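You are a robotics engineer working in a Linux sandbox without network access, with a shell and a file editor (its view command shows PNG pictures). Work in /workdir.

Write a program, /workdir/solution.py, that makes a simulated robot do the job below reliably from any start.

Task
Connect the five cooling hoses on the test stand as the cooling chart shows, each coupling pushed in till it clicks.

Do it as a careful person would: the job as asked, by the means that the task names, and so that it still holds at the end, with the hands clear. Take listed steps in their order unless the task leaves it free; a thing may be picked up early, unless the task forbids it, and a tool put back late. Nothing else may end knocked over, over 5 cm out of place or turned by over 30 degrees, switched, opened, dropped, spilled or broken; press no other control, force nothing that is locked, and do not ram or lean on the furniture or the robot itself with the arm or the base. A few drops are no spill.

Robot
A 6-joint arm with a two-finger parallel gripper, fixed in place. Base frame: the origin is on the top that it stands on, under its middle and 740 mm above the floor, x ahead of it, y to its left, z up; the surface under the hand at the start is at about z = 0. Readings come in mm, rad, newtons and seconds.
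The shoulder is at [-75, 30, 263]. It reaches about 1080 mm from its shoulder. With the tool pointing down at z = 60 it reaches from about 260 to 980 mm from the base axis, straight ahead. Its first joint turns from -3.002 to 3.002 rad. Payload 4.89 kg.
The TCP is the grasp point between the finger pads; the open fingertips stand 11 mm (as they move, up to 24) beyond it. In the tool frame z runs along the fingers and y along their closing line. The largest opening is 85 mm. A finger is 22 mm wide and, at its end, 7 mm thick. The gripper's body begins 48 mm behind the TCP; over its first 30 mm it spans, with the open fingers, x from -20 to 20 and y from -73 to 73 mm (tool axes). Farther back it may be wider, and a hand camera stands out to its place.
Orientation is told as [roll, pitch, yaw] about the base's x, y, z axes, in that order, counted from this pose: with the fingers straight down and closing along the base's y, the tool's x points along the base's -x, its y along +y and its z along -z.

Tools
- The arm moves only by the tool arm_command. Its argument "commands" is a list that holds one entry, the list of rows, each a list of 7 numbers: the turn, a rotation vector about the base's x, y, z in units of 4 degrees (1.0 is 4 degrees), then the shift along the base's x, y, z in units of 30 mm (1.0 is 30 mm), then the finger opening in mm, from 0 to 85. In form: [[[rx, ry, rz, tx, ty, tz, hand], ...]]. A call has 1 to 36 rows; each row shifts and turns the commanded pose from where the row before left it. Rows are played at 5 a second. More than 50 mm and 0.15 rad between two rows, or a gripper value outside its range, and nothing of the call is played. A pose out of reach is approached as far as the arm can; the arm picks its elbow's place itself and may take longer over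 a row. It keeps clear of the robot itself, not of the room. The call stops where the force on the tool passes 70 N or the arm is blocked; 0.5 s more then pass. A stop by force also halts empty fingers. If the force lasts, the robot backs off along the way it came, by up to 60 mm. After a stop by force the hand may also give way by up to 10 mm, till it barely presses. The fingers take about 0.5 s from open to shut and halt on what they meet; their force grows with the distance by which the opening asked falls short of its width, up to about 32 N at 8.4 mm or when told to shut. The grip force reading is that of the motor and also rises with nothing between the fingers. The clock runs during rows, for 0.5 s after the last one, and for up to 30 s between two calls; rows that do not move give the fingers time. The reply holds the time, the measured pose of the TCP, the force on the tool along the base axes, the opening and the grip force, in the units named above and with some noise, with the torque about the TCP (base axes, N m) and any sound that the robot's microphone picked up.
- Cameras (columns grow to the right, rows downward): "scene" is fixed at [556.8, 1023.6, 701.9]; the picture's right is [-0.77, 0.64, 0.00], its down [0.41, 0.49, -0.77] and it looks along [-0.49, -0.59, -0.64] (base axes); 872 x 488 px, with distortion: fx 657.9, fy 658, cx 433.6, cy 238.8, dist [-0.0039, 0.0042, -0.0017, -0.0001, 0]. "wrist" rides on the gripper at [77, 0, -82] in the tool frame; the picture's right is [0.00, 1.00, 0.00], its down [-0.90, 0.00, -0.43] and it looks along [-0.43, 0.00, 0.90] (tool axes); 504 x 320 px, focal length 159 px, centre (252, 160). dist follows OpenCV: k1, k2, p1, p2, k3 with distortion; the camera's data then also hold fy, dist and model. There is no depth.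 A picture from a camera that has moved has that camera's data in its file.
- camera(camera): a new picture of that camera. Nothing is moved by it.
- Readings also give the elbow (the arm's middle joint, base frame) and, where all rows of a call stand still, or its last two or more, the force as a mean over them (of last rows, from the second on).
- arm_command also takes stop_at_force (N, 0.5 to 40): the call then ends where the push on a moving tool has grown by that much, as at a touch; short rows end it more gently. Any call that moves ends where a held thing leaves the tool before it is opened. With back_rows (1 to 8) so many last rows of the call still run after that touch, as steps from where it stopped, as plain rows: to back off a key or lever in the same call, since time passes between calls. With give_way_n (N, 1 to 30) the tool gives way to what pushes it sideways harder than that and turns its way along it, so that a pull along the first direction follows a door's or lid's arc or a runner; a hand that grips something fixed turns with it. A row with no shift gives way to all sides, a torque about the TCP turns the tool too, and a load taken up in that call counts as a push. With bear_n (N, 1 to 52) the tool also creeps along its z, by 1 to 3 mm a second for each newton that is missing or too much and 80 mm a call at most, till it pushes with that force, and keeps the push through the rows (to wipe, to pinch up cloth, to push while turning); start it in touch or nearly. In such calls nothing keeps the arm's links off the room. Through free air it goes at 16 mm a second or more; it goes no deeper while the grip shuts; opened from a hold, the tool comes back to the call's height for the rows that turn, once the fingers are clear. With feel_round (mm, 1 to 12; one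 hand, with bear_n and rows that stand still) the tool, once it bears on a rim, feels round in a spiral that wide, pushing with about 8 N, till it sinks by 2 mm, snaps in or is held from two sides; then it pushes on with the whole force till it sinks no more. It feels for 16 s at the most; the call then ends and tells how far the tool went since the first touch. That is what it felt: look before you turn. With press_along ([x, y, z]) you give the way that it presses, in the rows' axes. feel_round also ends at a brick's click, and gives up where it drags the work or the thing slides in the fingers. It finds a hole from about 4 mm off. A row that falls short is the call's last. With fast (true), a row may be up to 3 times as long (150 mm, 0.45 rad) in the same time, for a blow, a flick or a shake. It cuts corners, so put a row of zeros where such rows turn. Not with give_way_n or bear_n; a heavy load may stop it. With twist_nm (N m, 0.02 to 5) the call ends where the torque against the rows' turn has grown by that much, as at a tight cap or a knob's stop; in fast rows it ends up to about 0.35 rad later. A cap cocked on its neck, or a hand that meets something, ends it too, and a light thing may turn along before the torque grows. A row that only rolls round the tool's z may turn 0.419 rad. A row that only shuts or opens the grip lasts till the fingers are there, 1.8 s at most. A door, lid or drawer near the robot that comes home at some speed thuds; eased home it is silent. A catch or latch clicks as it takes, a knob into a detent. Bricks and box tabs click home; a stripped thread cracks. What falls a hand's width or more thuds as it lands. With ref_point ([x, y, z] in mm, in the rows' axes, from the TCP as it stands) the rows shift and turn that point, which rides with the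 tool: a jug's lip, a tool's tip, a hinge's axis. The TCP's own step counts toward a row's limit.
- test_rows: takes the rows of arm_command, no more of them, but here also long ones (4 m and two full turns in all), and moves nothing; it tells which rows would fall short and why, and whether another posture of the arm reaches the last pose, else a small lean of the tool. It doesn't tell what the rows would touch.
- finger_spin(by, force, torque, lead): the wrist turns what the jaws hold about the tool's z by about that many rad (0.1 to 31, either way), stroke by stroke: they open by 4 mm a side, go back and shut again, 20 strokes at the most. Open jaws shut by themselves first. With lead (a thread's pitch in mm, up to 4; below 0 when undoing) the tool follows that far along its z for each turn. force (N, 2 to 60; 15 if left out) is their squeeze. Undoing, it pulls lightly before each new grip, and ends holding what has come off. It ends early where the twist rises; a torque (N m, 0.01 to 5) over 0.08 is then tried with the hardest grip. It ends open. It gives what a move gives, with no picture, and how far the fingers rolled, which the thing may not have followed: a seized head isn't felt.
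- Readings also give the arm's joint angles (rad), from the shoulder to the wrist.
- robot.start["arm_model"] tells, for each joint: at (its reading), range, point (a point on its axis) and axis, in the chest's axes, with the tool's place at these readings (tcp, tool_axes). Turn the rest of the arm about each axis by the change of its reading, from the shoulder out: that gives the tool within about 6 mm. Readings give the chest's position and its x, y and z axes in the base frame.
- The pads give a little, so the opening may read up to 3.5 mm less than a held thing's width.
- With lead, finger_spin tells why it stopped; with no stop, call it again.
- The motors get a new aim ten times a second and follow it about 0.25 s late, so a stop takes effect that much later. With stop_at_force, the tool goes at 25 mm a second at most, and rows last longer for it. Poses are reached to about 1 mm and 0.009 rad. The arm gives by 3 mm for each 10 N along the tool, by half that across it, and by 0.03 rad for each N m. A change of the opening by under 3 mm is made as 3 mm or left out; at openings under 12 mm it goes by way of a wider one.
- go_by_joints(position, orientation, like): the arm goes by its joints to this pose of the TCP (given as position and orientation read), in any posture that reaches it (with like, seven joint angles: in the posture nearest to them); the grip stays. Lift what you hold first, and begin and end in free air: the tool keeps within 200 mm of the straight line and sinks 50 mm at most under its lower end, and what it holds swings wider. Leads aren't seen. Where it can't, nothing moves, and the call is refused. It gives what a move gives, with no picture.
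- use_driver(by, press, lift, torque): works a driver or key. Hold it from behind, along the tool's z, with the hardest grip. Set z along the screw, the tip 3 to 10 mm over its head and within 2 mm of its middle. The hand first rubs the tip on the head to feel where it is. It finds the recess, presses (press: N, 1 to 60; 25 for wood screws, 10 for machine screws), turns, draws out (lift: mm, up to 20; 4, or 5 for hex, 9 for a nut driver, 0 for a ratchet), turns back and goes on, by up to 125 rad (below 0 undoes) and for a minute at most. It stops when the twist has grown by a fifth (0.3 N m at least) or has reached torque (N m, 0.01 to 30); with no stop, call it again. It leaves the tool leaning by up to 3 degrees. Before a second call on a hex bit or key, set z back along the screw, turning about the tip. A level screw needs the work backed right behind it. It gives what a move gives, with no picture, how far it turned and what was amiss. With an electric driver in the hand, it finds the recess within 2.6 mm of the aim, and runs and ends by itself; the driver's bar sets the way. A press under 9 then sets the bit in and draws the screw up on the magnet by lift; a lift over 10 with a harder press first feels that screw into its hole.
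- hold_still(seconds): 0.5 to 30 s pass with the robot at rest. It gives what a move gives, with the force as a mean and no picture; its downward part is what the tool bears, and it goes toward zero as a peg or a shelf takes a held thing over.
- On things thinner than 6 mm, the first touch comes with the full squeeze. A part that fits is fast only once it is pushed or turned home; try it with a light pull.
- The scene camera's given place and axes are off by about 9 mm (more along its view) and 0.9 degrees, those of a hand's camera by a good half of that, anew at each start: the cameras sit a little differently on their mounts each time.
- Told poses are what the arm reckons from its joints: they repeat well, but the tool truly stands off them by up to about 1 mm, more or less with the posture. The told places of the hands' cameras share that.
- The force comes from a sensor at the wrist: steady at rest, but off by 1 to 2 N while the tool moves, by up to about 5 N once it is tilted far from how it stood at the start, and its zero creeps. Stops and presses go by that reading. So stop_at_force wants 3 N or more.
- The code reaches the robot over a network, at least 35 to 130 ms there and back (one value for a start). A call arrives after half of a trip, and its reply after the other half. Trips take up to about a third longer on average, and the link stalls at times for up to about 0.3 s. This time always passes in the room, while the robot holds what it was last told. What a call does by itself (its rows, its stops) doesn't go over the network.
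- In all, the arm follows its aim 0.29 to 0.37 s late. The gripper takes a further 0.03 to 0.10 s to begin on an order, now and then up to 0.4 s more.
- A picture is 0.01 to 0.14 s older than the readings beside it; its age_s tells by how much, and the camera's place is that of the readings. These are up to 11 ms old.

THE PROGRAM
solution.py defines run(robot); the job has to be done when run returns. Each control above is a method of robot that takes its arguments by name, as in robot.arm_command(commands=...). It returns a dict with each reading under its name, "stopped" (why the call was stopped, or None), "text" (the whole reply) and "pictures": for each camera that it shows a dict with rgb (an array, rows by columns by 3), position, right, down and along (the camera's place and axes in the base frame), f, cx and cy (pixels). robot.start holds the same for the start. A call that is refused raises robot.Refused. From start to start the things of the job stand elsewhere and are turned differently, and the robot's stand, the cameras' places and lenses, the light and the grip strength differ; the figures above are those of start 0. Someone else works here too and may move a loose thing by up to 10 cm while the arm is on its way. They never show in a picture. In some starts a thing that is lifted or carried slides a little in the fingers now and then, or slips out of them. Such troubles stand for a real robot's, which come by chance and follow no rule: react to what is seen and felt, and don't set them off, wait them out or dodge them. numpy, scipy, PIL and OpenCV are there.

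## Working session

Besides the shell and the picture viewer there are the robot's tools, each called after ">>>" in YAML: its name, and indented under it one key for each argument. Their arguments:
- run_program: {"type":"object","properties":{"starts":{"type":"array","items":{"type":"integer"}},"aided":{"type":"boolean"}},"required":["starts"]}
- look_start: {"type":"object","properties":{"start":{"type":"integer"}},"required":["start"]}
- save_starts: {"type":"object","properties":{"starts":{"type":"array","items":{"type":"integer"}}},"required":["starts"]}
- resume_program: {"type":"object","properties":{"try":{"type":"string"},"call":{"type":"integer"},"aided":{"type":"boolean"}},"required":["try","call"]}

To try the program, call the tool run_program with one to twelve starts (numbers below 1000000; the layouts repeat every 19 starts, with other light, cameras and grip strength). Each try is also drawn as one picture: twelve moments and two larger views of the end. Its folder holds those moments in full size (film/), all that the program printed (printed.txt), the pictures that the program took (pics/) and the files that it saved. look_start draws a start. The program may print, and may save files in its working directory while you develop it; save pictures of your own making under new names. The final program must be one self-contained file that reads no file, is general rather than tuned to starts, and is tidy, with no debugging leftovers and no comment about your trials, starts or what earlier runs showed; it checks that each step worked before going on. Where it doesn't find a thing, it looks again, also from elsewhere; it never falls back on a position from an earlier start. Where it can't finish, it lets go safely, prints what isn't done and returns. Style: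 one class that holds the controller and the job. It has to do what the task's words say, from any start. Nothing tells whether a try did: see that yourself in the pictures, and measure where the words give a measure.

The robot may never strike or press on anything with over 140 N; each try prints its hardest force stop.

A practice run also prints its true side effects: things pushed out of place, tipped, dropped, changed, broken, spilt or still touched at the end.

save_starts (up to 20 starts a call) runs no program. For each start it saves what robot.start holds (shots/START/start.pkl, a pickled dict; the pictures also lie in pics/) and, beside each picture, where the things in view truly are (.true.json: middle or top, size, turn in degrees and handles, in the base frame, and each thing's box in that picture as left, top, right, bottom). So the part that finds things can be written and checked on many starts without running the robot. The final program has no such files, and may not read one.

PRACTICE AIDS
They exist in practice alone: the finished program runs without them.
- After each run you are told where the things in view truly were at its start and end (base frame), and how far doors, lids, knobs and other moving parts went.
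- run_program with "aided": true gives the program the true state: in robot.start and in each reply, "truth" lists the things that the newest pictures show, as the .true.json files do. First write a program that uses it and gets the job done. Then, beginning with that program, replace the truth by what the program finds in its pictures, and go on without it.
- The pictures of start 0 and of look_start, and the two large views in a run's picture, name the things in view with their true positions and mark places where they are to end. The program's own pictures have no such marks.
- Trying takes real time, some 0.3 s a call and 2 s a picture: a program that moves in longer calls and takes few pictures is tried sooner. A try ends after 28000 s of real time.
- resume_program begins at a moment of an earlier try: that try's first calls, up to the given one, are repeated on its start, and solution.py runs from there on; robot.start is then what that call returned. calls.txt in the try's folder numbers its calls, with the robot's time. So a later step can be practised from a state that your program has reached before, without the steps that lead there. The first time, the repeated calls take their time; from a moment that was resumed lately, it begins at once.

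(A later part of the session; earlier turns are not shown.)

View /workdir/start0/pics/000_scene.png

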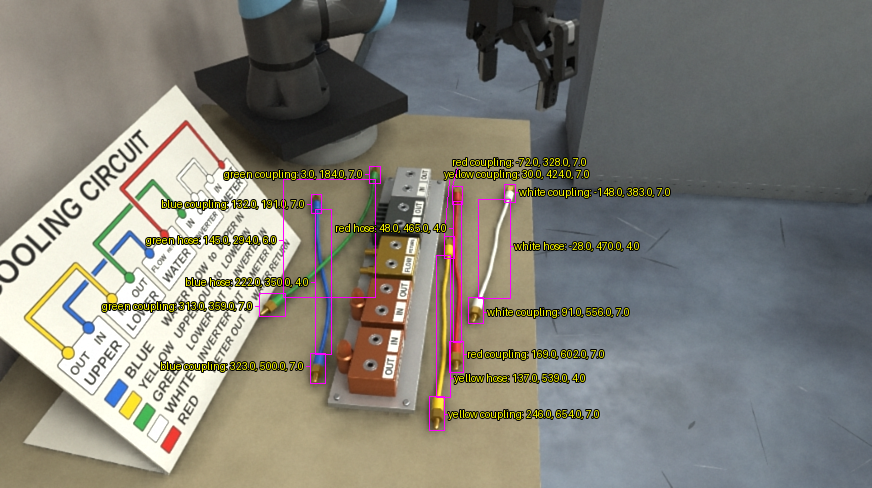

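>>> run_program:
  starts: [0,2,4,6,7,10]
  aided: true

```text
start 0: the program ran to its end; ended at 50 s after 40 calls; force stops 0; side effects: none; picture: runs/007_start0/film.png
truly, at the start (base frame, mm): blue hose middle [222.0, 350.0, 4.0]; blue coupling middle [323.0, 500.0, 7.0], turned 33.0 degrees; blue coupling middle [132.0, 191.0, 7.0], turned 55.0 degrees; yellow hose middle [137.0, 539.0, 4.0]; yellow coupling middle [246.0, 654.0, 7.0], turned 65.0 degrees; yellow coupling middle [30.0, 424.0, 7.0], turned 63.0 degrees; green hose middle [145.0, 294.0, 6.0]; green coupling middle [313.0, 359.0, 7.0], turned 106.0 degrees; green coupling middle [3.0, 184.0, 7.0], turned -43.0 degrees; white hose middle [-28.0, 470.0, 4.0]; white coupling middle [91.0, 556.0, 7.0], turned 119.0 degrees; white coupling middle [-148.0, 383.0, 7.0], turned 122.0 degrees; red hose middle [48.0, 465.0, 4.0]; red coupling middle [169.0, 602.0, 7.0], turned 56.0 degrees; red coupling middle [-72.0, 328.0, 7.0], turned 51.0 degrees
truly, at the end (base frame, mm): blue hose middle [222.0, 350.0, 4.0]; blue coupling middle [323.0, 500.0, 7.0], turned 33.0 degrees; blue coupling middle [132.0, 191.0, 7.0], turned 55.0 degrees; yellow hose middle [137.0, 539.0, 4.0]; yellow coupling middle [246.0, 654.0, 7.0], turned 65.0 degrees; yellow coupling middle [30.0, 424.0, 7.0], turned 63.0 degrees; green hose middle [145.0, 294.0, 6.0]; green coupling middle [313.0, 359.0, 7.0], turned 106.0 degrees; green coupling middle [3.0, 184.0, 7.0], turned -43.0 degrees; white hose middle [-28.0, 470.0, 4.0]; white coupling middle [91.0, 556.0, 7.0], turned 119.0 degrees; white coupling middle [-148.0, 383.0, 7.0], turned 122.0 degrees; red hose middle [48.0, 465.0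, 4.0]; red coupling middle [169.0, 602.0, 7.0], turned 56.0 degrees; red coupling middle [-72.0, 328.0, 7.0], turned 51.0 degrees; cooling chart middle [429.0, 314.0, 133.0], turned -142.0 degrees
True 0.795640766620636 [273.99 557.51   0.  ] 3.935717463247213
True 1.633215971084668 [364.96 377.04   3.8 ]
True 0.7701177000999451 [277.45 568.95   0.  ] 3.9269908169872414
[False, False, False, False, False, False, False]
True (42, np.float64(0.12729217466718978)) [281.66 565.81   0.  ] 3.9274990503471408 45.554245005401036 [-0.35 -2.56 -5.12  0.01  0.   -0.  ]
True 1.6024035551571665 [368.6  393.15   3.8 ]
True {'blue': [1, 4], 'yellow': [0, 2], 'green': [3, 6], 'white': [7, 8], 'red': [5, 9]}

start 2: the program ran to its end; ended at 44 s after 40 calls; force stops 0; side effects: none; picture: runs/007_start2/film.png
truly, at the start (base frame, mm): blue hose middle [501.0, -107.0, 4.0]; blue coupling middle [320.0, -128.0, 7.0], turned -167.0 degrees; blue coupling middle [682.0, -86.0, 7.0], turned -168.0 degrees; yellow hose middle [431.0, -377.0, 4.0]; yellow coupling middle [274.0, -382.0, 7.0], turned -148.0 degrees; yellow coupling middle [589.0, -372.0, 7.0], turned -148.0 degrees; green hose middle [396.0, -69.0, 4.0]; green coupling middle [216.0, -100.0, 7.0], turned -163.0 degrees; green coupling middle [576.0, -38.0, 7.0], turned -159.0 degrees; white hose middle [585.0, -152.0, 37.0]; white coupling middle [661.0, -30.0, 9.0], turned -27.0 degrees; white coupling middle [500.0, -269.0, 38.0], turned 138.0 degrees; red hose middle [344.0, -322.0, 4.0]; red coupling middle [164.0, -347.0, 7.0], turned -179.0 degrees; red coupling middle [523.0, -288.0, 7.0], turned -166.0 degrees
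truly, at the end (base frame, mm): blue hose middle [501.0, -107.0, 4.0]; blue coupling middle [320.0, -128.0, 7.0], turned -167.0 degrees; blue coupling middle [682.0, -86.0, 7.0], turned -168.0 degrees; yellow hose middle [431.0, -377.0, 4.0]; yellow coupling middle [274.0, -382.0, 7.0], turned -148.0 degrees; yellow coupling middle [589.0, -372.0, 7.0], turned -148.0 degrees; green hose middle [396.0, -69.0, 4.0]; green coupling middle [576.0, -38.0, 7.0], turned -159.0 degrees; white hose middle [585.0, -152.0, 37.0]; white coupling middle [661.0, -30.0, 9.0], turned -27.0 degrees; white coupling middle [500.0, -269.0, 38.0], turned 138.0 degrees; red hose middle [344.0, -322.0, 4.0]; red coupling middle [164.0, -347.0, 7.0], turned -179.0 degrees; red coupling middle [523.0, -288.0, 7.0], turned -166.0 degrees; cooling chart middle [451.0, 109.0, 133.0], turned 4.0 degrees
True 0.7864943146705627 [ 225.  -219.1    0. ] 0.0
True 1.689986853025932 [478.5  -11.1    0.06]
True 0.7925406098365784 [ 200.93 -195.06    0.  ] 0.0
[False, False, False, False, False, False, False]
True (44, np.float64(0.14103974533088603)) [ 200.65 -201.04    0.  ] -0.0008320879510456149 45.59621254249902 [-1.16  2.74  6.13 -0.    0.   -0.  ]
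True 1.6774379764846876 [454.82  11.25   0.06]
True {'blue': [1, 4], 'yellow': [0, 2], 'green': [3, 6], 'white': [7, 8], 'red': [5, 9]}

start 4: the program ran to its end; ended at 45 s after 40 calls; force stops 0; side effects: none; picture: runs/007_start4/film.png
truly, at the start (base frame, mm): blue hose middle [407.0, -136.0, 4.0]; blue coupling middle [224.0, -138.0, 7.0], turned -173.0 degrees; blue coupling middle [589.0, -133.0, 7.0], turned -174.0 degrees; yellow hose middle [308.0, -357.0, 4.0]; yellow coupling middle [151.0, -342.0, 7.0], turned -153.0 degrees; yellow coupling middle [465.0, -373.0, 7.0], turned -153.0 degrees; green hose middle [481.0, -47.0, 4.0]; green coupling middle [304.0, 1.0, 7.0], turned 172.0 degrees; green coupling middle [657.0, -94.0, 7.0], turned 176.0 degrees; white hose middle [420.0, -335.0, 4.0]; white coupling middle [272.0, -336.0, 7.0], turned -89.0 degrees; white coupling middle [567.0, -334.0, 7.0], turned -87.0 degrees; red hose middle [336.0, -281.0, 4.0]; red coupling middle [153.0, -269.0, 7.0], turned -176.0 degrees; red coupling middle [518.0, -292.0, 7.0], turned -180.0 degrees
truly, at the end (base frame, mm): blue hose middle [407.0, -136.0, 4.0]; blue coupling middle [224.0, -138.0, 7.0], turned -173.0 degrees; blue coupling middle [589.0, -133.0, 7.0], turned -174.0 degrees; yellow hose middle [308.0, -357.0, 4.0]; yellow coupling middle [151.0, -342.0, 7.0], turned -153.0 degrees; yellow coupling middle [465.0, -373.0, 7.0], turned -153.0 degrees; green hose middle [481.0, -47.0, 4.0]; green coupling middle [657.0, -94.0, 7.0], turned 176.0 degrees; white hose middle [420.0, -335.0, 4.0]; white coupling middle [272.0, -336.0, 7.0], turned -89.0 degrees; white coupling middle [567.0, -334.0, 7.0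], turned -87.0 degrees; red hose middle [336.0, -281.0, 4.0]; red coupling middle [153.0, -269.0, 7.0], turned -176.0 degrees; red coupling middle [518.0, -292.0, 7.0], turned -180.0 degrees; cooling chart middle [401.0, 158.0, 133.0], turned -1.0 degrees
True 0.7674888968467712 [ 204.  -195.1    0. ] 0.0
True 1.6064661608439512 [402.    74.9   -0.02]
True 0.8161879777908325 [ 202.07 -199.79    0.  ] 0.0
[False, False, False, False, False, False, False]
True (44, np.float64(0.14675953025277977)) [ 201.75 -200.37    0.  ] 0.0008183985484067212 45.591519584590316 [ 0.01 -2.65  0.78 -0.01  0.    0.  ]
True 1.6735024177631355 [400.03  62.29  -0.02]
True {'blue': [1, 4], 'yellow': [0, 2], 'green': [3, 6], 'white': [7, 8], 'red': [5, 9]}

start 6: the program ran to its end; ended at 49 s after 40 calls; force stops 0; side effects: none; picture: runs/007_start6/film.png
truly, at the start (base frame, mm): blue hose middle [238.0, 345.0, 4.0]; blue coupling middle [330.0, 502.0, 7.0], turned 61.0 degrees; blue coupling middle [146.0, 187.0, 7.0], turned 62.0 degrees; yellow hose middle [14.0, 435.0, 9.0]; yellow coupling middle [149.0, 516.0, 17.0], turned -58.0 degrees; yellow coupling middle [-126.0, 363.0, 7.0], turned 118.0 degrees; green hose middle [109.0, 296.0, 4.0]; green coupling middle [239.0, 424.0, 7.0], turned 55.0 degrees; green coupling middle [-32.0, 181.0, 7.0], turned 39.0 degrees; white hose middle [35.0, 509.0, 4.0]; white coupling middle [142.0, 610.0, 7.0], turned 50.0 degrees; white coupling middle [-73.0, 408.0, 7.0], turned 50.0 degrees; red hose middle [109.0, 513.0, 4.0]; red coupling middle [242.0, 633.0, 7.0], turned 13.0 degrees; red coupling middle [-7.0, 373.0, 7.0], turned 32.0 degrees; cooling chart middle [446.0, 285.0, 133.0], turned -132.0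 degrees
truly, at the end (base frame, mm): blue hose middle [238.0, 345.0, 4.0]; blue coupling middle [330.0, 502.0, 7.0], turned 61.0 degrees; blue coupling middle [146.0, 187.0, 7.0], turned 62.0 degrees; yellow hose middle [14.0, 435.0, 9.0]; yellow coupling middle [149.0, 516.0, 17.0], turned -58.0 degrees; yellow coupling middle [-126.0, 363.0, 7.0], turned 118.0 degrees; green hose middle [109.0, 296.0, 4.0]; green coupling middle [239.0, 424.0, 7.0], turned 55.0 degrees; green coupling middle [-32.0, 181.0, 7.0], turned 39.0 degrees; white hose middle [35.0, 509.0, 4.0]; white coupling middle [142.0, 610.0, 7.0], turned 50.0 degrees; white coupling middle [-73.0, 408.0, 7.0], turned 50.0 degrees; red hose middle [109.0, 513.0, 4.0]; red coupling middle [242.0, 633.0, 7.0], turned 13.0 degrees; red coupling middle [-7.0, 373.0, 7.0], turned 32.0 degrees; cooling chart middle [446.0, 285.0, 133.0], turned -132.0 degrees
True 0.7448762655258179 [295.85 566.08   0.  ] 3.91826417072727
True 1.1009581152543753 [412.64 349.47   4.01]
True 0.8055204153060913 [282.62 568.01   0.  ] 3.935717463247213
[False, False, False, False, False, False, False]
True (42, np.float64(0.10810830324689391)) [281.88 566.45   0.  ] 3.927999078897899 45.56403512540009 [ 2.88 -0.68 -2.31 -0.    0.    0.  ]
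True 1.6044382020373114 [375.02 350.34   3.98]
True {'blue': [1, 4], 'yellow': [0, 2], 'green': [3, 6], 'white': [7, 8], 'red': [5, 9]}

start 7: the program ran to its end; ended at 45 s after 40 calls; force stops 0; side effects: none; picture: runs/007_start7/film.png
truly, at the start (base frame, mm): blue hose middle [406.0, -129.0, 4.0]; blue coupling middle [223.0, -132.0, 7.0], turned -173.0 degrees; blue coupling middle [588.0, -125.0, 7.0], turned -174.0 degrees; yellow hose middle [468.0, -286.0, 18.0]; yellow coupling middle [329.0, -225.0, 57.0], turned 150.0 degrees; yellow coupling middle [613.0, -342.0, 7.0], turned 164.0 degrees; green hose middle [505.0, -108.0, 4.0]; green coupling middle [323.0, -103.0, 7.0], turned -174.0 degrees; green coupling middle [688.0, -114.0, 7.0], turned -170.0 degrees; white hose middle [289.0, -306.0, 4.0]; white coupling middle [146.0, -271.0, 7.0], turned -157.0 degrees; white coupling middle [433.0, -339.0, 7.0], turned -160.0 degrees; red hose middle [391.0, -295.0, 8.0]; red coupling middle [226.0, -366.0, 8.0], turned 119.0 degrees; red coupling middle [570.0, -275.0, 7.0], turned -91.0 degrees; cooling chart middle [536.0, 109.0, 133.0], turned 4.0 degrees
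truly, at the end (base frame, mm): blue hose middle [406.0, -129.0, 4.0]; blue coupling middle [223.0, -132.0, 7.0], turned -173.0 degrees; blue coupling middle [588.0, -125.0, 7.0], turned -174.0 degrees; yellow hose middle [468.0, -286.0, 18.0]; yellow coupling middle [613.0, -342.0, 7.0], turned 164.0 degrees; green hose middle [505.0, -108.0, 4.0]; green coupling middle [323.0, -103.0, 7.0], turned -174.0 degrees; green coupling middle [688.0, -114.0, 7.0], turned -170.0 degrees; white hose middle [289.0, -306.0, 4.0]; white coupling middle [146.0, -271.0, 7.0], turned -157.0 degrees; white coupling middle [433.0, -339.0, 7.0], turned -160.0 degrees; red hose middle [391.0, -295.0, 8.0]; red coupling middle [226.0, -366.0, 8.0], turned 119.0 degrees; red coupling middle [570.0, -275.0, 7.0], turned -91.0 degrees; cooling chart middle [536.0, 109.0, 133.0], turned 4.0 degrees
True 0.7274141311645508 [ 203.3 -200.6    0. ] 0.0
True 1.6239481173665216 [541.8    5.4    0.06]
True 0.7738009095191956 [ 200.05 -196.06    0.  ] -0.008726646259971648
[False, False, False, False, False, False, False]
True (43, np.float64(0.135653875743742)) [ 201.74 -201.08    0.  ] 0.0006152266857234575 45.67824130123966 [ 1.06 -2.31  5.63 -0.01  0.   -0.01]
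True 1.7155026269929723 [543.11  12.63   0.07]
True {'blue': [1, 4], 'yellow': [0, 2], 'green': [3, 6], 'white': [7, 8], 'red': [5, 9]}

start 10: the program ran to its end; ended at 48 s after 40 calls; force stops 0; side effects: none; picture: runs/007_start10/film.png
truly, at the start (base frame, mm): blue hose middle [462.0, -128.0, 4.0]; blue coupling middle [280.0, -132.0, 7.0], turned -173.0 degrees; blue coupling middle [645.0, -125.0, 7.0], turned -174.0 degrees; yellow hose middle [545.0, -363.0, 7.0]; yellow coupling middle [395.0, -411.0, 7.0], turned -69.0 degrees; yellow coupling middle [695.0, -314.0, 7.0], turned 108.0 degrees; green hose middle [373.0, -65.0, 4.0]; green coupling middle [192.0, -43.0, 7.0], turned -179.0 degrees; green coupling middle [554.0, -87.0, 7.0], turned -176.0 degrees; white hose middle [435.0, -360.0, 4.0]; white coupling middle [291.0, -330.0, 7.0], turned -148.0 degrees; white coupling middle [571.0, -415.0, 7.0], turned -117.0 degrees; red hose middle [389.0, -314.0, 4.0]; red coupling middle [207.0, -301.0, 7.0], turned -179.0 degrees; red coupling middle [571.0, -311.0, 7.0], turned -162.0 degrees; green leaf spring middle [-136.0, -335.0, 44.0], turned 90.0 degrees
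truly, at the end (base frame, mm): blue hose middle [462.0, -128.0, 4.0]; blue coupling middle [280.0, -132.0, 7.0], turned -173.0 degrees; blue coupling middle [645.0, -125.0, 7.0], turned -174.0 degrees; yellow hose middle [545.0, -363.0, 7.0]; yellow coupling middle [395.0, -411.0, 7.0], turned -69.0 degrees; yellow coupling middle [695.0, -314.0, 7.0], turned 108.0 degrees; green hose middle [373.0, -65.0, 4.0]; green coupling middle [192.0, -43.0, 7.0], turned -179.0 degrees; green coupling middle [554.0, -87.0, 7.0], turned -176.0 degrees; white hose middle [435.0, -360.0, 4.0]; white coupling middle [291.0, -330.0, 7.0], turned -148.0 degrees; white coupling middle [571.0, -415.0, 7.0], turned -117.0 degrees; red hose middle [389.0, -314.0, 4.0]; red coupling middle [571.0, -311.0, 7.0], turned -162.0 degrees; cooling chart middle [490.0, 90.0, 133.0], turned 14.0 degrees
True 0.7467081546783447 [ 220.4  -202.61    0.  ] 0.008726646259971648
True 1.5780230905952188 [530.73  -7.91   0.26]
True 0.800828754901886 [ 198.99 -194.08    0.  ] -0.008726646259971648
[False, False, False, False, False, False, False]
True (42, np.float64(0.12963070524165232)) [ 201.5  -201.31    0.  ] 0.0008655334294680082 45.52114984307344 [ 4.49  2.74  3.   -0.   -0.01 -0.01]
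True 1.5915262335226408 [511.33  -3.54   0.23]
True {'blue': [1, 4], 'yellow': [0, 2], 'green': [3, 6], 'white': [7, 8], 'red': [5, 9]}
```

>>> run_program:
  starts: [1,3,8,9,11,12,13,14,15,16,17,18]
  aided: true

```text
start 1: the program ran to its end; ended at 48 s after 40 calls; force stops 0; side effects: none; picture: runs/008_start1/film.png
truly, at the start (base frame, mm): blue hose middle [371.0, -129.0, 4.0]; blue coupling middle [188.0, -137.0, 7.0], turned -171.0 degrees; blue coupling middle [553.0, -120.0, 7.0], turned -172.0 degrees; yellow hose middle [430.0, -375.0, 4.0]; yellow coupling middle [273.0, -365.0, 7.0], turned -151.0 degrees; yellow coupling middle [587.0, -385.0, 7.0], turned -151.0 degrees; green hose middle [448.0, -43.0, 4.0]; green coupling middle [266.0, -64.0, 7.0], turned -166.0 degrees; green coupling middle [629.0, -22.0, 7.0], turned -162.0 degrees; white hose middle [518.0, -330.0, 4.0]; white coupling middle [371.0, -328.0, 7.0], turned -171.0 degrees; white coupling middle [666.0, -331.0, 7.0], turned -126.0 degrees; red hose middle [388.0, -297.0, 4.0]; red coupling middle [206.0, -298.0, 7.0], turned 176.0 degrees; red coupling middle [568.0, -272.0, 7.0], turned -163.0 degrees; cooling chart middle [487.0, 142.0, 133.0], turned -6.0 degrees
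truly, at the end (base frame, mm): blue hose middle [371.0, -129.0, 4.0]; blue coupling middle [188.0, -137.0, 7.0], turned -171.0 degrees; blue coupling middle [553.0, -120.0, 7.0], turned -172.0 degrees; yellow hose middle [430.0, -375.0, 4.0]; yellow coupling middle [273.0, -365.0, 7.0], turned -151.0 degrees; yellow coupling middle [587.0, -385.0, 7.0], turned -151.0 degrees; green hose middle [448.0, -43.0, 4.0]; green coupling middle [266.0, -64.0, 7.0], turned -166.0 degrees; green coupling middle [629.0, -22.0, 7.0], turned -162.0 degrees; white hose middle [518.0, -330.0, 4.0]; white coupling middle [371.0, -328.0, 7.0], turned -171.0 degrees; white coupling middle [666.0, -331.0, 7.0], turned -126.0 degrees; red hose middle [388.0, -297.0, 4.0]; red coupling middle [206.0, -298.0, 7.0], turned 176.0 degrees; red coupling middle [568.0, -272.0, 7.0], turned -163.0 degrees; cooling chart middle [487.0, 142.0, 133.0], turned -6.0 degrees
True 0.7809211611747742 [ 220.91 -202.57    0.  ] -0.008726646259971648
True 1.0251866213228094 [505.26  62.47  -0.2 ]
True 0.8227989077568054 [ 199.72 -196.52    0.  ] 0.0
[False, False, False, False, False, False, False]
True (45, np.float64(0.11830796671651456)) [ 200.74 -201.31    0.  ] 0.0005237096999651392 45.49253738228926 [ 1.42  1.85 -1.93 -0.01  0.   -0.  ]
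True 1.6026505934415716 [477.61  45.84  -0.1 ]
True {'blue': [1, 4], 'yellow': [0, 2], 'green': [3, 6], 'white': [7, 8], 'red': [5, 9]}

start 3: the program ran to its end; ended at 49 s after 40 calls; force stops 0; side effects: none; picture: runs/008_start3/film.png
truly, at the start (base frame, mm): blue hose middle [359.0, -125.0, 4.0]; blue coupling middle [177.0, -128.0, 7.0], turned -173.0 degrees; blue coupling middle [542.0, -122.0, 7.0], turned -174.0 degrees; yellow hose middle [513.0, -386.0, 4.0]; yellow coupling middle [355.0, -384.0, 7.0], turned -148.0 degrees; yellow coupling middle [670.0, -388.0, 7.0], turned -148.0 degrees; green hose middle [453.0, -82.0, 4.0]; green coupling middle [270.0, -82.0, 7.0], turned -172.0 degrees; green coupling middle [635.0, -82.0, 7.0], turned -169.0 degrees; white hose middle [393.0, -344.0, 4.0]; white coupling middle [246.0, -355.0, 7.0], turned -86.0 degrees; white coupling middle [540.0, -333.0, 7.0], turned -83.0 degrees; red hose middle [495.0, -298.0, 4.0]; red coupling middle [313.0, -302.0, 7.0], turned -172.0 degrees; red coupling middle [678.0, -295.0, 7.0], turned -175.0 degrees
truly, at the end (base frame, mm): blue hose middle [359.0, -125.0, 4.0]; blue coupling middle [177.0, -128.0, 7.0], turned -173.0 degrees; blue coupling middle [542.0, -122.0, 7.0], turned -174.0 degrees; yellow hose middle [513.0, -386.0, 4.0]; yellow coupling middle [355.0, -384.0, 7.0], turned -148.0 degrees; yellow coupling middle [670.0, -388.0, 7.0], turned -148.0 degrees; green hose middle [453.0, -82.0, 4.0]; green coupling middle [270.0, -82.0, 7.0], turned -172.0 degrees; green coupling middle [635.0, -82.0, 7.0], turned -169.0 degrees; white hose middle [393.0, -344.0, 4.0]; white coupling middle [246.0, -355.0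, 7.0], turned -86.0 degrees; white coupling middle [540.0, -333.0, 7.0], turned -83.0 degrees; red hose middle [495.0, -298.0, 4.0]; red coupling middle [313.0, -302.0, 7.0], turned -172.0 degrees; red coupling middle [678.0, -295.0, 7.0], turned -175.0 degrees; cooling chart middle [497.0, 70.0, 133.0], turned -2.0 degrees
True 0.7861975431442261 [ 199.25 -199.82    0.  ] -0.017453292519943295
True 1.153471722227362 [491.17 -40.41  -0.06]
True 0.819130003452301 [ 205.45 -196.19    0.  ] -0.017453292519943295
[False, False, False, False, False, False, False]
True (44, np.float64(0.12585737064287628)) [ 201.5  -201.26    0.  ] 0.0005563016388320287 45.59359109374803 [-3.55  1.25 -2.11 -0.    0.   -0.01]
True 1.6800740184957024 [492.9  -28.6   -0.04]
True {'blue': [1, 4], 'yellow': [0, 2], 'green': [3, 6], 'white': [7, 8], 'red': [5, 9]}

start 8: the program ran to its end; ended at 48 s after 40 calls; force stops 0; side effects: none; picture: runs/008_start8/film.png
truly, at the start (base frame, mm): blue hose middle [461.0, -73.0, 6.0]; blue coupling middle [290.0, -9.0, 7.0], turned 83.0 degrees; blue coupling middle [637.0, -118.0, 7.0], turned -143.0 degrees; yellow hose middle [383.0, -382.0, 4.0]; yellow coupling middle [226.0, -382.0, 7.0], turned -176.0 degrees; yellow coupling middle [541.0, -381.0, 7.0], turned -179.0 degrees; green hose middle [375.0, -90.0, 4.0]; green coupling middle [196.0, -122.0, 7.0], turned -157.0 degrees; green coupling middle [556.0, -90.0, 7.0], turned 119.0 degrees; white hose middle [413.0, -362.0, 6.0]; white coupling middle [269.0, -397.0, 8.0], turned 28.0 degrees; white coupling middle [558.0, -338.0, 7.0], turned -163.0 degrees; red hose middle [338.0, -317.0, 4.0]; red coupling middle [161.0, -364.0, 7.0], turned -153.0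 degrees; red coupling middle [516.0, -283.0, 7.0], turned -153.0 degrees; cooling chart middle [433.0, 77.0, 133.0], turned -8.0 degrees
truly, at the end (base frame, mm): blue hose middle [461.0, -73.0, 6.0]; blue coupling middle [637.0, -118.0, 7.0], turned -143.0 degrees; yellow hose middle [383.0, -382.0, 4.0]; yellow coupling middle [226.0, -382.0, 7.0], turned -176.0 degrees; yellow coupling middle [541.0, -381.0, 7.0], turned -179.0 degrees; green hose middle [375.0, -90.0, 4.0]; green coupling middle [196.0, -122.0, 7.0], turned -157.0 degrees; green coupling middle [556.0, -90.0, 7.0], turned 119.0 degrees; white hose middle [413.0, -362.0, 6.0]; white coupling middle [269.0, -397.0, 8.0], turned 28.0 degrees; white coupling middle [558.0, -338.0, 7.0], turned -163.0 degrees; red hose middle [338.0, -317.0, 4.0]; red coupling middle [161.0, -364.0, 7.0], turned -153.0 degrees; red coupling middle [516.0, -283.0, 7.0], turned -153.0 degrees; cooling chart middle [433.0, 77.0, 133.0], turned -8.0 degrees
True 0.7361961603164673 [ 173.2  -199.23    0.  ] 0.008726646259971648
True 1.1730483385367312 [383.04  -4.82  -0.12]
True 0.8013187646865845 [ 195.67 -203.9     0.  ] -0.008726646259971648
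[False, False, False, False, False, False, False]
True (44, np.float64(0.13109658449191386)) [ 200.66 -201.85    0.  ] 0.0006491016861338871 45.51543670870182 [ 2.26 -0.32 -4.4   0.01  0.01 -0.  ]
True 1.492693147084581 [417.54 -20.21  -0.16]
True {'blue': [1, 4], 'yellow': [0, 2], 'green': [3, 6], 'white': [7, 8], 'red': [5, 9]}

start 9: the program ran to its end; ended at 45 s after 40 calls; force stops 0; side effects: none; picture: runs/008_start9/film.png
truly, at the start (base frame, mm): blue hose middle [385.0, -125.0, 4.0]; blue coupling middle [203.0, -130.0, 7.0], turned -172.0 degrees; blue coupling middle [568.0, -119.0, 7.0], turned -173.0 degrees; yellow hose middle [350.0, -370.0, 4.0]; yellow coupling middle [193.0, -368.0, 7.0], turned -171.0 degrees; yellow coupling middle [507.0, -379.0, 7.0], turned 175.0 degrees; green hose middle [449.0, -95.0, 4.0]; green coupling middle [267.0, -96.0, 7.0], turned -172.0 degrees; green coupling middle [632.0, -94.0, 7.0], turned -168.0 degrees; white hose middle [431.0, -356.0, 4.0]; white coupling middle [284.0, -346.0, 7.0], turned 174.0 degrees; white coupling middle [578.0, -368.0, 7.0], turned 176.0 degrees; red hose middle [409.0, -290.0, 4.0]; red coupling middle [227.0, -294.0, 7.0], turned -171.0 degrees; red coupling middle [592.0, -286.0, 7.0], turned -175.0 degrees
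truly, at the end (base frame, mm): blue hose middle [385.0, -125.0, 4.0]; blue coupling middle [203.0, -130.0, 7.0], turned -172.0 degrees; blue coupling middle [568.0, -119.0, 7.0], turned -173.0 degrees; yellow hose middle [350.0, -370.0, 4.0]; yellow coupling middle [193.0, -368.0, 7.0], turned -171.0 degrees; yellow coupling middle [507.0, -379.0, 7.0], turned 175.0 degrees; green hose middle [449.0, -95.0, 4.0]; green coupling middle [267.0, -96.0, 7.0], turned -172.0 degrees; green coupling middle [632.0, -94.0, 7.0], turned -168.0 degrees; white hose middle [431.0, -356.0, 4.0]; white coupling middle [284.0, -346.0, 7.0], turned 174.0 degrees; white coupling middle [578.0, -368.0, 7.0], turned 176.0 degrees; red hose middle [409.0, -290.0, 4.0]; red coupling middle [227.0, -294.0, 7.0], turned -171.0 degrees; red coupling middle [592.0, -286.0, 7.0], turned -175.0 degrees; cooling chart middle [534.0, 79.0, 133.0], turned -11.0 degrees
True 0.8070818781852722 [ 214.79 -186.71    0.  ] 0.008726646259971648
True 1.7137336799147125 [528.12   5.57  -0.18]
True 0.7796496152877808 [ 204.33 -201.67    0.  ] 0.0
[False, False, False, False, False, False, False]
True (43, np.float64(0.11498052378397006)) [ 201.   -201.48    0.  ] 9.454742527464035e-05 45.444805564343355 [-0.3  -1.38 -6.23 -0.   -0.   -0.  ]
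True 1.616532143074731 [515.48 -17.45  -0.19]
True {'blue': [1, 4], 'yellow': [0, 2], 'green': [3, 6], 'white': [7, 8], 'red': [5, 9]}

start 11: the program ran to its end; ended at 47 s after 40 calls; force stops 0; side effects: none; picture: runs/008_start11/film.png
truly, at the start (base frame, mm): blue hose middle [366.0, -119.0, 4.0]; blue coupling middle [548.0, -119.0, 7.0], turned -175.0 degrees; yellow hose middle [495.0, -367.0, 6.0]; yellow coupling middle [338.0, -356.0, 9.0], turned -63.0 degrees; yellow coupling middle [653.0, -369.0, 7.0], turned 135.0 degrees; green hose middle [517.0, -95.0, 4.0]; green coupling middle [335.0, -75.0, 7.0], turned -178.0 degrees; green coupling middle [698.0, -115.0, 7.0], turned -175.0 degrees; white hose middle [349.0, -366.0, 4.0]; white coupling middle [203.0, -385.0, 7.0], turned -171.0 degrees; white coupling middle [495.0, -343.0, 7.0], turned -59.0 degrees; red hose middle [416.0, -304.0, 4.0]; red coupling middle [236.0, -330.0, 7.0], turned -165.0 degrees; red coupling middle [597.0, -278.0, 7.0], turned -168.0 degrees; cooling chart middle [444.0, 109.0, 133.0], turned -16.0 degrees
truly, at the end (base frame, mm): blue hose middle [366.0, -119.0, 4.0]; blue coupling middle [548.0, -119.0, 7.0], turned -175.0 degrees; yellow hose middle [495.0, -367.0, 6.0]; yellow coupling middle [338.0, -356.0, 9.0], turned -63.0 degrees; yellow coupling middle [653.0, -369.0, 7.0], turned 135.0 degrees; green hose middle [517.0, -95.0, 4.0]; green coupling middle [335.0, -75.0, 7.0], turned -178.0 degrees; green coupling middle [698.0, -115.0, 7.0], turned -175.0 degrees; white hose middle [349.0, -366.0, 4.0]; white coupling middle [203.0, -385.0, 7.0], turned -171.0 degrees; white coupling middle [495.0, -343.0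, 7.0], turned -59.0 degrees; red hose middle [416.0, -304.0, 4.0]; red coupling middle [236.0, -330.0, 7.0], turned -165.0 degrees; red coupling middle [597.0, -278.0, 7.0], turned -168.0 degrees; cooling chart middle [444.0, 109.0, 133.0], turned -16.0 degrees
True 0.8120195865631104 [ 204.31 -197.39    0.  ] -0.008726646259971648
True 1.6933933193383166 [421.22  16.68  -0.28]
True 0.809088945388794 [ 205.92 -194.87    0.  ] -0.008726646259971648
[False, False, False, False, False, False, False]
True (44, np.float64(0.15861561740564412)) [ 201.42 -201.26    0.  ] 0.0011524726193305372 45.48324676979882 [-1.62  0.44  5.51 -0.01 -0.01 -0.01]
True 1.6367760815925974 [416.67  15.98  -0.28]
True {'blue': [1, 4], 'yellow': [0, 2], 'green': [3, 6], 'white': [7, 8], 'red': [5, 9]}

start 12: the program ran to its end; ended at 47 s after 40 calls; force stops 0; side effects: none; picture: runs/008_start12/film.png
truly, at the start (base frame, mm): blue hose middle [380.0, -123.0, 4.0]; blue coupling middle [198.0, -120.0, 7.0], turned -175.0 degrees; blue coupling middle [563.0, -125.0, 7.0], turned -176.0 degrees; yellow hose middle [355.0, -352.0, 4.0]; yellow coupling middle [202.0, -315.0, 7.0], turned -161.0 degrees; yellow coupling middle [506.0, -396.0, 7.0], turned -172.0 degrees; green hose middle [370.0, -66.0, 4.0]; green coupling middle [188.0, -68.0, 7.0], turned -172.0 degrees; green coupling middle [553.0, -65.0, 7.0], turned -168.0 degrees; white hose middle [352.0, -340.0, 8.0]; white coupling middle [212.0, -386.0, 8.0], turned 109.0 degrees; white coupling middle [497.0, -316.0, 7.0], turned -83.0 degrees; red hose middle [492.0, -308.0, 4.0]; red coupling middle [309.0, -301.0, 7.0], turned -178.0 degrees; red coupling middle [674.0, -314.0, 7.0], turned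 -179.0 degrees
truly, at the end (base frame, mm): blue hose middle [380.0, -123.0, 4.0]; blue coupling middle [198.0, -120.0, 7.0], turned -175.0 degrees; blue coupling middle [563.0, -125.0, 7.0], turned -176.0 degrees; yellow hose middle [355.0, -352.0, 4.0]; yellow coupling middle [202.0, -315.0, 7.0], turned -161.0 degrees; yellow coupling middle [506.0, -396.0, 7.0], turned -172.0 degrees; green hose middle [370.0, -66.0, 4.0]; green coupling middle [188.0, -68.0, 7.0], turned -172.0 degrees; green coupling middle [553.0, -65.0, 7.0], turned -168.0 degrees; white hose middle [352.0, -340.0, 8.0]; white coupling middle [212.0, -386.0, 8.0], turned 109.0 degrees; white coupling middle [497.0, -316.0, 7.0], turned -83.0 degrees; red hose middle [492.0, -308.0, 4.0]; red coupling middle [309.0, -301.0, 7.0], turned -178.0 degrees; red coupling middle [674.0, -314.0, 7.0], turned -179.0 degrees; cooling chart middle [549.0, 77.0, 133.0], turned -6.0 degrees
True 0.7602295279502869 [ 206.92 -215.35    0.  ] 0.008726646259971648
True 1.7383554252958495 [540.84 -34.89  -0.11]
True 0.8165094256401062 [ 205.39 -200.63    0.  ] 0.0
[False, False, False, False, False, False, False]
True (42, np.float64(0.1473959058661194)) [ 201.49 -201.6     0.  ] 3.422812942956935e-06 45.46833494524143 [-4.7  -0.31 -0.47 -0.    0.    0.  ]
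True 1.6405987765512031 [538.49 -21.1   -0.11]
True {'blue': [1, 4], 'yellow': [0, 2], 'green': [3, 6], 'white': [7, 8], 'red': [5, 9]}

start 13: the program ran to its end; ended at 47 s after 40 calls; force stops 0; side effects: none; picture: runs/008_start13/film.png
truly, at the start (base frame, mm): blue hose middle [427.0, -125.0, 4.0]; blue coupling middle [245.0, -130.0, 7.0], turned -172.0 degrees; blue coupling middle [610.0, -120.0, 7.0], turned -173.0 degrees; yellow hose middle [392.0, -379.0, 4.0]; yellow coupling middle [234.0, -387.0, 7.0], turned -145.0 degrees; yellow coupling middle [549.0, -371.0, 7.0], turned -144.0 degrees; green hose middle [427.0, -86.0, 4.0]; green coupling middle [244.0, -90.0, 7.0], turned -171.0 degrees; green coupling middle [609.0, -82.0, 7.0], turned -168.0 degrees; white hose middle [455.0, -335.0, 4.0]; white coupling middle [308.0, -334.0, 7.0], turned -91.0 degrees; white coupling middle [603.0, -337.0, 7.0], turned -88.0 degrees; red hose middle [454.0, -281.0, 4.0]; red coupling middle [272.0, -288.0, 7.0], turned -170.0 degrees; red coupling middle [637.0, -273.0, 7.0], turned -174.0 degrees; cooling chart middle [374.0, 96.0, 133.0], turned 13.0 degrees
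truly, at the end (base frame, mm): blue hose middle [427.0, -126.0, 4.0]; blue coupling middle [246.0, -141.0, 8.0], turned 102.0 degrees; blue coupling middle [610.0, -120.0, 7.0], turned -165.0 degrees; yellow hose middle [392.0, -379.0, 4.0]; yellow coupling middle [234.0, -387.0, 7.0], turned -145.0 degrees; yellow coupling middle [549.0, -371.0, 7.0], turned -144.0 degrees; green hose middle [428.0, -95.0, 4.0]; green coupling middle [248.0, -124.0, 8.0], turned 99.0 degrees; green coupling middle [609.0, -82.0, 7.0], turned -174.0 degrees; white hose middle [455.0, -335.0, 4.0]; white coupling middle [308.0, -334.0, 7.0], turned -91.0 degrees; white coupling middle [603.0, -337.0, 7.0], turned -88.0 degrees; red hose middle [454.0, -281.0, 4.0]; red coupling middle [272.0, -288.0, 7.0], turned -170.0 degrees; red coupling middle [637.0, -273.0, 7.0], turned -174.0 degrees; cooling chart middle [408.0, 59.0, 133.0], turned 25.0 degrees
True 0.7457734942436218 [ 200.32 -209.31    0.  ] 0.008726646259971648
True 1.7232301010113953 [388.98   0.34   0.23]
True 0.7868985533714294 [ 200.11 -205.28    0.  ] 0.0
[False, False, False, False, False, False, False]
True (43, np.float64(0.10725887693601521)) [ 201.06 -200.32    0.  ] -0.0011727023581827067 45.3832745210317 [ 2.88 -2.2  -4.67  0.01 -0.    0.  ]
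False 0.7135027513882184 [388.98   0.34   0.23]
False {}

start 14: the program ran to its end; ended at 46 s after 40 calls; force stops 0; side effects: none; picture: runs/008_start14/film.png
truly, at the start (base frame, mm): blue hose middle [389.0, -84.0, 7.0]; blue coupling middle [212.0, -118.0, 7.0], turned -84.0 degrees; blue coupling middle [554.0, -9.0, 7.0], turned 120.0 degrees; yellow hose middle [319.0, -336.0, 4.0]; yellow coupling middle [163.0, -313.0, 7.0], turned -177.0 degrees; yellow coupling middle [475.0, -359.0, 7.0], turned -173.0 degrees; green hose middle [504.0, -111.0, 4.0]; green coupling middle [327.0, -70.0, 7.0], turned 169.0 degrees; green coupling middle [682.0, -153.0, 7.0], turned 170.0 degrees; white hose middle [413.0, -302.0, 5.0]; white coupling middle [266.0, -286.0, 8.0], turned 86.0 degrees; white coupling middle [555.0, -339.0, 7.0], turned -107.0 degrees; red hose middle [417.0, -284.0, 4.0]; red coupling middle [235.0, -273.0, 7.0], turned -178.0 degrees; red coupling middle [599.0, -294.0, 7.0], turned 176.0 degrees
truly, at the end (base frame, mm): blue hose middle [389.0, -84.0, 7.0]; blue coupling middle [554.0, -9.0, 7.0], turned 120.0 degrees; yellow hose middle [319.0, -336.0, 4.0]; yellow coupling middle [163.0, -313.0, 7.0], turned -177.0 degrees; yellow coupling middle [475.0, -359.0, 7.0], turned -173.0 degrees; green hose middle [504.0, -111.0, 4.0]; green coupling middle [327.0, -70.0, 7.0], turned 169.0 degrees; green coupling middle [682.0, -153.0, 7.0], turned 170.0 degrees; white hose middle [413.0, -302.0, 5.0]; white coupling middle [266.0, -286.0, 8.0], turned 86.0 degrees; white coupling middle [555.0, -339.0, 7.0], turned -107.0 degrees; red hose middle [417.0, -284.0, 4.0]; red coupling middle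 [235.0, -273.0, 7.0], turned -178.0 degrees; red coupling middle [599.0, -294.0, 7.0], turned 176.0 degrees; cooling chart middle [432.0, 141.0, 133.0], turned -8.0 degrees
True 0.7343067526817322 [ 189.1 -195.4    0. ] 0.0
True 1.260834014923939 [402.1   63.6   -0.11]
True 0.7947385311126709 [ 201.98 -197.42    0.  ] -0.008726646259971648
[False, False, False, False, False, False, False]
True (44, np.float64(0.15051421881429405)) [ 201.27 -201.26    0.  ] -0.0007193720361991409 45.215720413035314 [ 2.94 -0.14  9.89 -0.   -0.01 -0.01]
True 1.622750722455411 [418.45  44.09  -0.15]
True {'blue': [1, 4], 'yellow': [0, 2], 'green': [3, 6], 'white': [7, 8], 'red': [5, 9]}

start 15: the program ran to its end; ended at 46 s after 40 calls; force stops 0; side effects: none; picture: runs/008_start15/film.png
truly, at the start (base frame, mm): blue hose middle [448.0, -123.0, 4.0]; blue coupling middle [266.0, -126.0, 7.0], turned -173.0 degrees; blue coupling middle [631.0, -120.0, 7.0], turned -174.0 degrees; yellow hose middle [409.0, -368.0, 4.0]; yellow coupling middle [252.0, -372.0, 7.0], turned -146.0 degrees; yellow coupling middle [567.0, -364.0, 7.0], turned -145.0 degrees; green hose middle [347.0, -101.0, 4.0]; green coupling middle [530.0, -94.0, 7.0], turned -166.0 degrees; white hose middle [506.0, -331.0, 4.0]; white coupling middle [359.0, -322.0, 7.0], turned -93.0 degrees; white coupling middle [653.0, -340.0, 7.0], turned -90.0 degrees; red hose middle [346.0, -303.0, 4.0]; red coupling middle [165.0, -329.0, 7.0], turned -164.0 degrees; red coupling middle [527.0, -277.0, 7.0], turned -168.0 degrees; cooling chart middle [476.0, 120.0, 133.0], turned -10.0 degrees
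truly, at the end (base frame, mm): blue hose middle [448.0, -123.0, 4.0]; blue coupling middle [266.0, -126.0, 7.0], turned -173.0 degrees; blue coupling middle [631.0, -120.0, 7.0], turned -174.0 degrees; yellow hose middle [409.0, -368.0, 4.0]; yellow coupling middle [252.0, -372.0, 7.0], turned -146.0 degrees; yellow coupling middle [567.0, -364.0, 7.0], turned -145.0 degrees; green hose middle [347.0, -101.0, 4.0]; green coupling middle [530.0, -94.0, 7.0], turned -166.0 degrees; white hose middle [506.0, -331.0, 4.0]; white coupling middle [359.0, -322.0, 7.0], turned -93.0 degrees; white coupling middle [653.0, -340.0, 7.0], turned -90.0 degrees; red hose middle [346.0, -303.0, 4.0]; red coupling middle [165.0, -329.0, 7.0], turned -164.0 degrees; red coupling middle [527.0, -277.0, 7.0], turned -168.0 degrees; cooling chart middle [476.0, 120.0, 133.0], turned -10.0 degrees
True 0.8131641745567322 [ 210.03 -191.2     0.  ] 0.0
True 1.5367779889584026 [472.53  38.8   -0.18]
True 0.7537733316421509 [ 190.85 -196.13    0.  ] -0.008726646259971648
[False, False, False, False, False, False, False]
True (42, np.float64(0.1747607170565857)) [ 199.85 -200.47    0.  ] -0.0013374668909470675 45.73528764931354 [ 6.77  2.77 10.79  0.    0.01  0.  ]
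True 1.6456985182147943 [459.16  26.18  -0.17]
True {'blue': [1, 4], 'yellow': [0, 2], 'green': [3, 6], 'white': [7, 8], 'red': [5, 9]}

start 16: the program ran to its end; ended at 47 s after 40 calls; force stops 0; side effects: none; picture: runs/008_start16/film.png
truly, at the start (base frame, mm): blue hose middle [511.0, -52.0, 5.0]; blue coupling middle [330.0, -64.0, 7.0], turned 99.0 degrees; blue coupling middle [693.0, -66.0, 7.0], turned -96.0 degrees; yellow hose middle [337.0, -312.0, 4.0]; yellow coupling middle [186.0, -355.0, 7.0], turned 148.0 degrees; yellow coupling middle [487.0, -270.0, 7.0], turned -83.0 degrees; green hose middle [463.0, -115.0, 4.0]; green coupling middle [281.0, -102.0, 7.0], turned -171.0 degrees; green coupling middle [645.0, -130.0, 7.0], turned -180.0 degrees; white hose middle [510.0, -308.0, 4.0]; white coupling middle [376.0, -369.0, 7.0], turned -132.0 degrees; white coupling middle [651.0, -269.0, 7.0], turned 165.0 degrees; red hose middle [408.0, -300.0, 8.0]; red coupling middle [228.0, -277.0, 7.0], turned -20.0 degrees; red coupling middle [585.0, -344.0, 8.0], turned -18.0 degrees
truly, at the end (base frame, mm): blue hose middle [511.0, -52.0, 5.0]; blue coupling middle [330.0, -64.0, 7.0], turned 99.0 degrees; blue coupling middle [693.0, -66.0, 7.0], turned -96.0 degrees; yellow hose middle [337.0, -312.0, 4.0]; yellow coupling middle [186.0, -355.0, 7.0], turned 148.0 degrees; yellow coupling middle [487.0, -270.0, 7.0], turned -83.0 degrees; green hose middle [463.0, -115.0, 4.0]; green coupling middle [281.0, -102.0, 7.0], turned -171.0 degrees; green coupling middle [645.0, -130.0, 7.0], turned -180.0 degrees; white hose middle [510.0, -308.0, 4.0]; white coupling middle [376.0, -369.0, 7.0], turned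 -132.0 degrees; white coupling middle [651.0, -269.0, 7.0], turned 165.0 degrees; red hose middle [408.0, -300.0, 8.0]; red coupling middle [228.0, -277.0, 7.0], turned -20.0 degrees; red coupling middle [585.0, -344.0, 8.0], turned -18.0 degrees; cooling chart middle [482.0, 55.0, 133.0], turned -4.0 degrees
True 0.847247838973999 [ 203.5 -179.8    0. ] 0.0
True 1.6873699349836269 [482.   -12.8   -0.07]
True 0.7615239024162292 [ 195.96 -203.96    0.  ] 0.0
[False, False, False, False, False, False, False]
True (43, np.float64(0.149494901499736)) [ 200.87 -201.33    0.  ] -0.000871315173475976 45.585542203398965 [ 0.08 -3.28 13.04  0.    0.01 -0.  ]
True 1.6602165377109739 [475.51 -43.07  -0.07]
True {'blue': [1, 4], 'yellow': [0, 2], 'green': [3, 6], 'white': [7, 8], 'red': [5, 9]}

start 17: the program ran to its end; ended at 46 s after 40 calls; force stops 0; side effects: none; picture: runs/008_start17/film.png
truly, at the start (base frame, mm): blue hose middle [395.0, -119.0, 4.0]; blue coupling middle [213.0, -122.0, 7.0], turned -173.0 degrees; blue coupling middle [578.0, -116.0, 7.0], turned -174.0 degrees; yellow hose middle [377.0, -376.0, 4.0]; yellow coupling middle [219.0, -370.0, 7.0], turned -150.0 degrees; yellow coupling middle [534.0, -382.0, 7.0], turned -149.0 degrees; green hose middle [393.0, -52.0, 4.0]; green coupling middle [211.0, -37.0, 7.0], turned -177.0 degrees; green coupling middle [575.0, -67.0, 7.0], turned -173.0 degrees; white hose middle [494.0, -359.0, 4.0]; white coupling middle [347.0, -347.0, 7.0], turned -94.0 degrees; white coupling middle [641.0, -372.0, 7.0], turned -92.0 degrees; red hose middle [437.0, -300.0, 4.0]; red coupling middle [256.0, -276.0, 7.0], turned 180.0 degrees; red coupling middle [618.0, -325.0,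 7.0], turned 176.0 degrees; cooling chart middle [410.0, 114.0, 133.0], turned 2.0 degrees
truly, at the end (base frame, mm): blue hose middle [395.0, -119.0, 4.0]; blue coupling middle [213.0, -122.0, 7.0], turned -173.0 degrees; blue coupling middle [578.0, -116.0, 7.0], turned -174.0 degrees; yellow hose middle [377.0, -376.0, 4.0]; yellow coupling middle [219.0, -370.0, 7.0], turned -150.0 degrees; yellow coupling middle [534.0, -382.0, 7.0], turned -149.0 degrees; green hose middle [393.0, -52.0, 4.0]; green coupling middle [575.0, -67.0, 7.0], turned -173.0 degrees; white hose middle [494.0, -359.0, 4.0]; white coupling middle [347.0, -347.0, 7.0], turned -94.0 degrees; white coupling middle [641.0, -372.0, 7.0], turned -92.0 degrees; red hose middle [437.0, -300.0, 4.0]; red coupling middle [256.0, -276.0, 7.0], turned 180.0 degrees; red coupling middle [618.0, -325.0, 7.0], turned 176.0 degrees; cooling chart middle [426.0, 114.0, 133.0], turned 1.0 degrees
True 0.7332003712654114 [ 232.89 -190.79    0.  ] -0.008726646259971648
True 1.3378761660425926 [438.72  15.87  -0.01]
True 0.8017640113830566 [ 212.02 -204.96    0.  ] 0.0
[False, False, False, False, False, False, False]
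True (40, np.float64(0.13243552487125498)) [ 201.77 -201.27    0.  ] -0.0001310144570881449 45.37130018032269 [-5.62 -0.13  0.98  0.01 -0.01 -0.  ]
True 1.5639844159950473 [427.8   15.2    0.03]
True {'blue': [1, 4], 'yellow': [0, 2], 'green': [3, 6], 'white': [7, 8], 'red': [5, 9]}

start 18: the program ran to its end; ended at 50 s after 40 calls; force stops 0; side effects: none; picture: runs/008_start18/film.png
truly, at the start (base frame, mm): blue hose middle [436.0, -82.0, 4.0]; blue coupling middle [258.0, -42.0, 7.0], turned 173.0 degrees; blue coupling middle [614.0, -122.0, 7.0], turned 173.0 degrees; yellow hose middle [409.0, -380.0, 4.0]; yellow coupling middle [252.0, -372.0, 7.0], turned -150.0 degrees; yellow coupling middle [567.0, -388.0, 7.0], turned -150.0 degrees; green hose middle [369.0, -136.0, 4.0]; green coupling middle [187.0, -132.0, 7.0], turned -174.0 degrees; green coupling middle [552.0, -141.0, 7.0], turned -170.0 degrees; white hose middle [334.0, -351.0, 4.0]; white coupling middle [187.0, -358.0, 7.0], turned -86.0 degrees; white coupling middle [482.0, -343.0, 7.0], turned -84.0 degrees; red hose middle [416.0, -316.0, 4.0]; red coupling middle [233.0, -314.0, 7.0], turned -173.0 degrees; red coupling middle [598.0, -317.0, 7.0], turned -177.0 degrees
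truly, at the end (base frame, mm): blue hose middle [436.0, -82.0, 4.0]; blue coupling middle [258.0, -42.0, 7.0], turned 173.0 degrees; blue coupling middle [614.0, -122.0, 7.0], turned 173.0 degrees; yellow hose middle [409.0, -380.0, 4.0]; yellow coupling middle [252.0, -372.0, 7.0], turned -150.0 degrees; yellow coupling middle [567.0, -388.0, 7.0], turned -150.0 degrees; green hose middle [369.0, -136.0, 4.0]; green coupling middle [552.0, -141.0, 7.0], turned -170.0 degrees; white hose middle [334.0, -351.0, 4.0]; white coupling middle [187.0, -358.0, 7.0], turned -86.0 degrees; white coupling middle [482.0, -343.0, 7.0], turned -84.0 degrees; red hose middle [416.0, -316.0, 4.0]; red coupling middle [233.0, -314.0, 7.0], turned -173.0 degrees; red coupling middle [598.0, -317.0, 7.0], turned -177.0 degrees; cooling chart middle [476.0, 110.0, 133.0], turned 5.0 degrees
True 0.7108600735664368 [ 193.19 -208.15    0.  ] 0.008726646259971648
True 1.7863511851208422 [472.84   5.79   0.08]
True 0.8057910799980164 [ 195.13 -197.46    0.  ] 0.0
[False, False, False, False, False, False, False]
True (41, np.float64(0.1700909054584372)) [ 201.59 -201.16    0.  ] 0.00039901001795566315 45.37736962621315 [ 5.38  0.4   4.08 -0.    0.   -0.  ]
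True 1.6948652555590562 [485.5   15.45   0.09]
True {'blue': [1, 4], 'yellow': [0, 2], 'green': [3, 6], 'white': [7, 8], 'red': [5, 9]}
```

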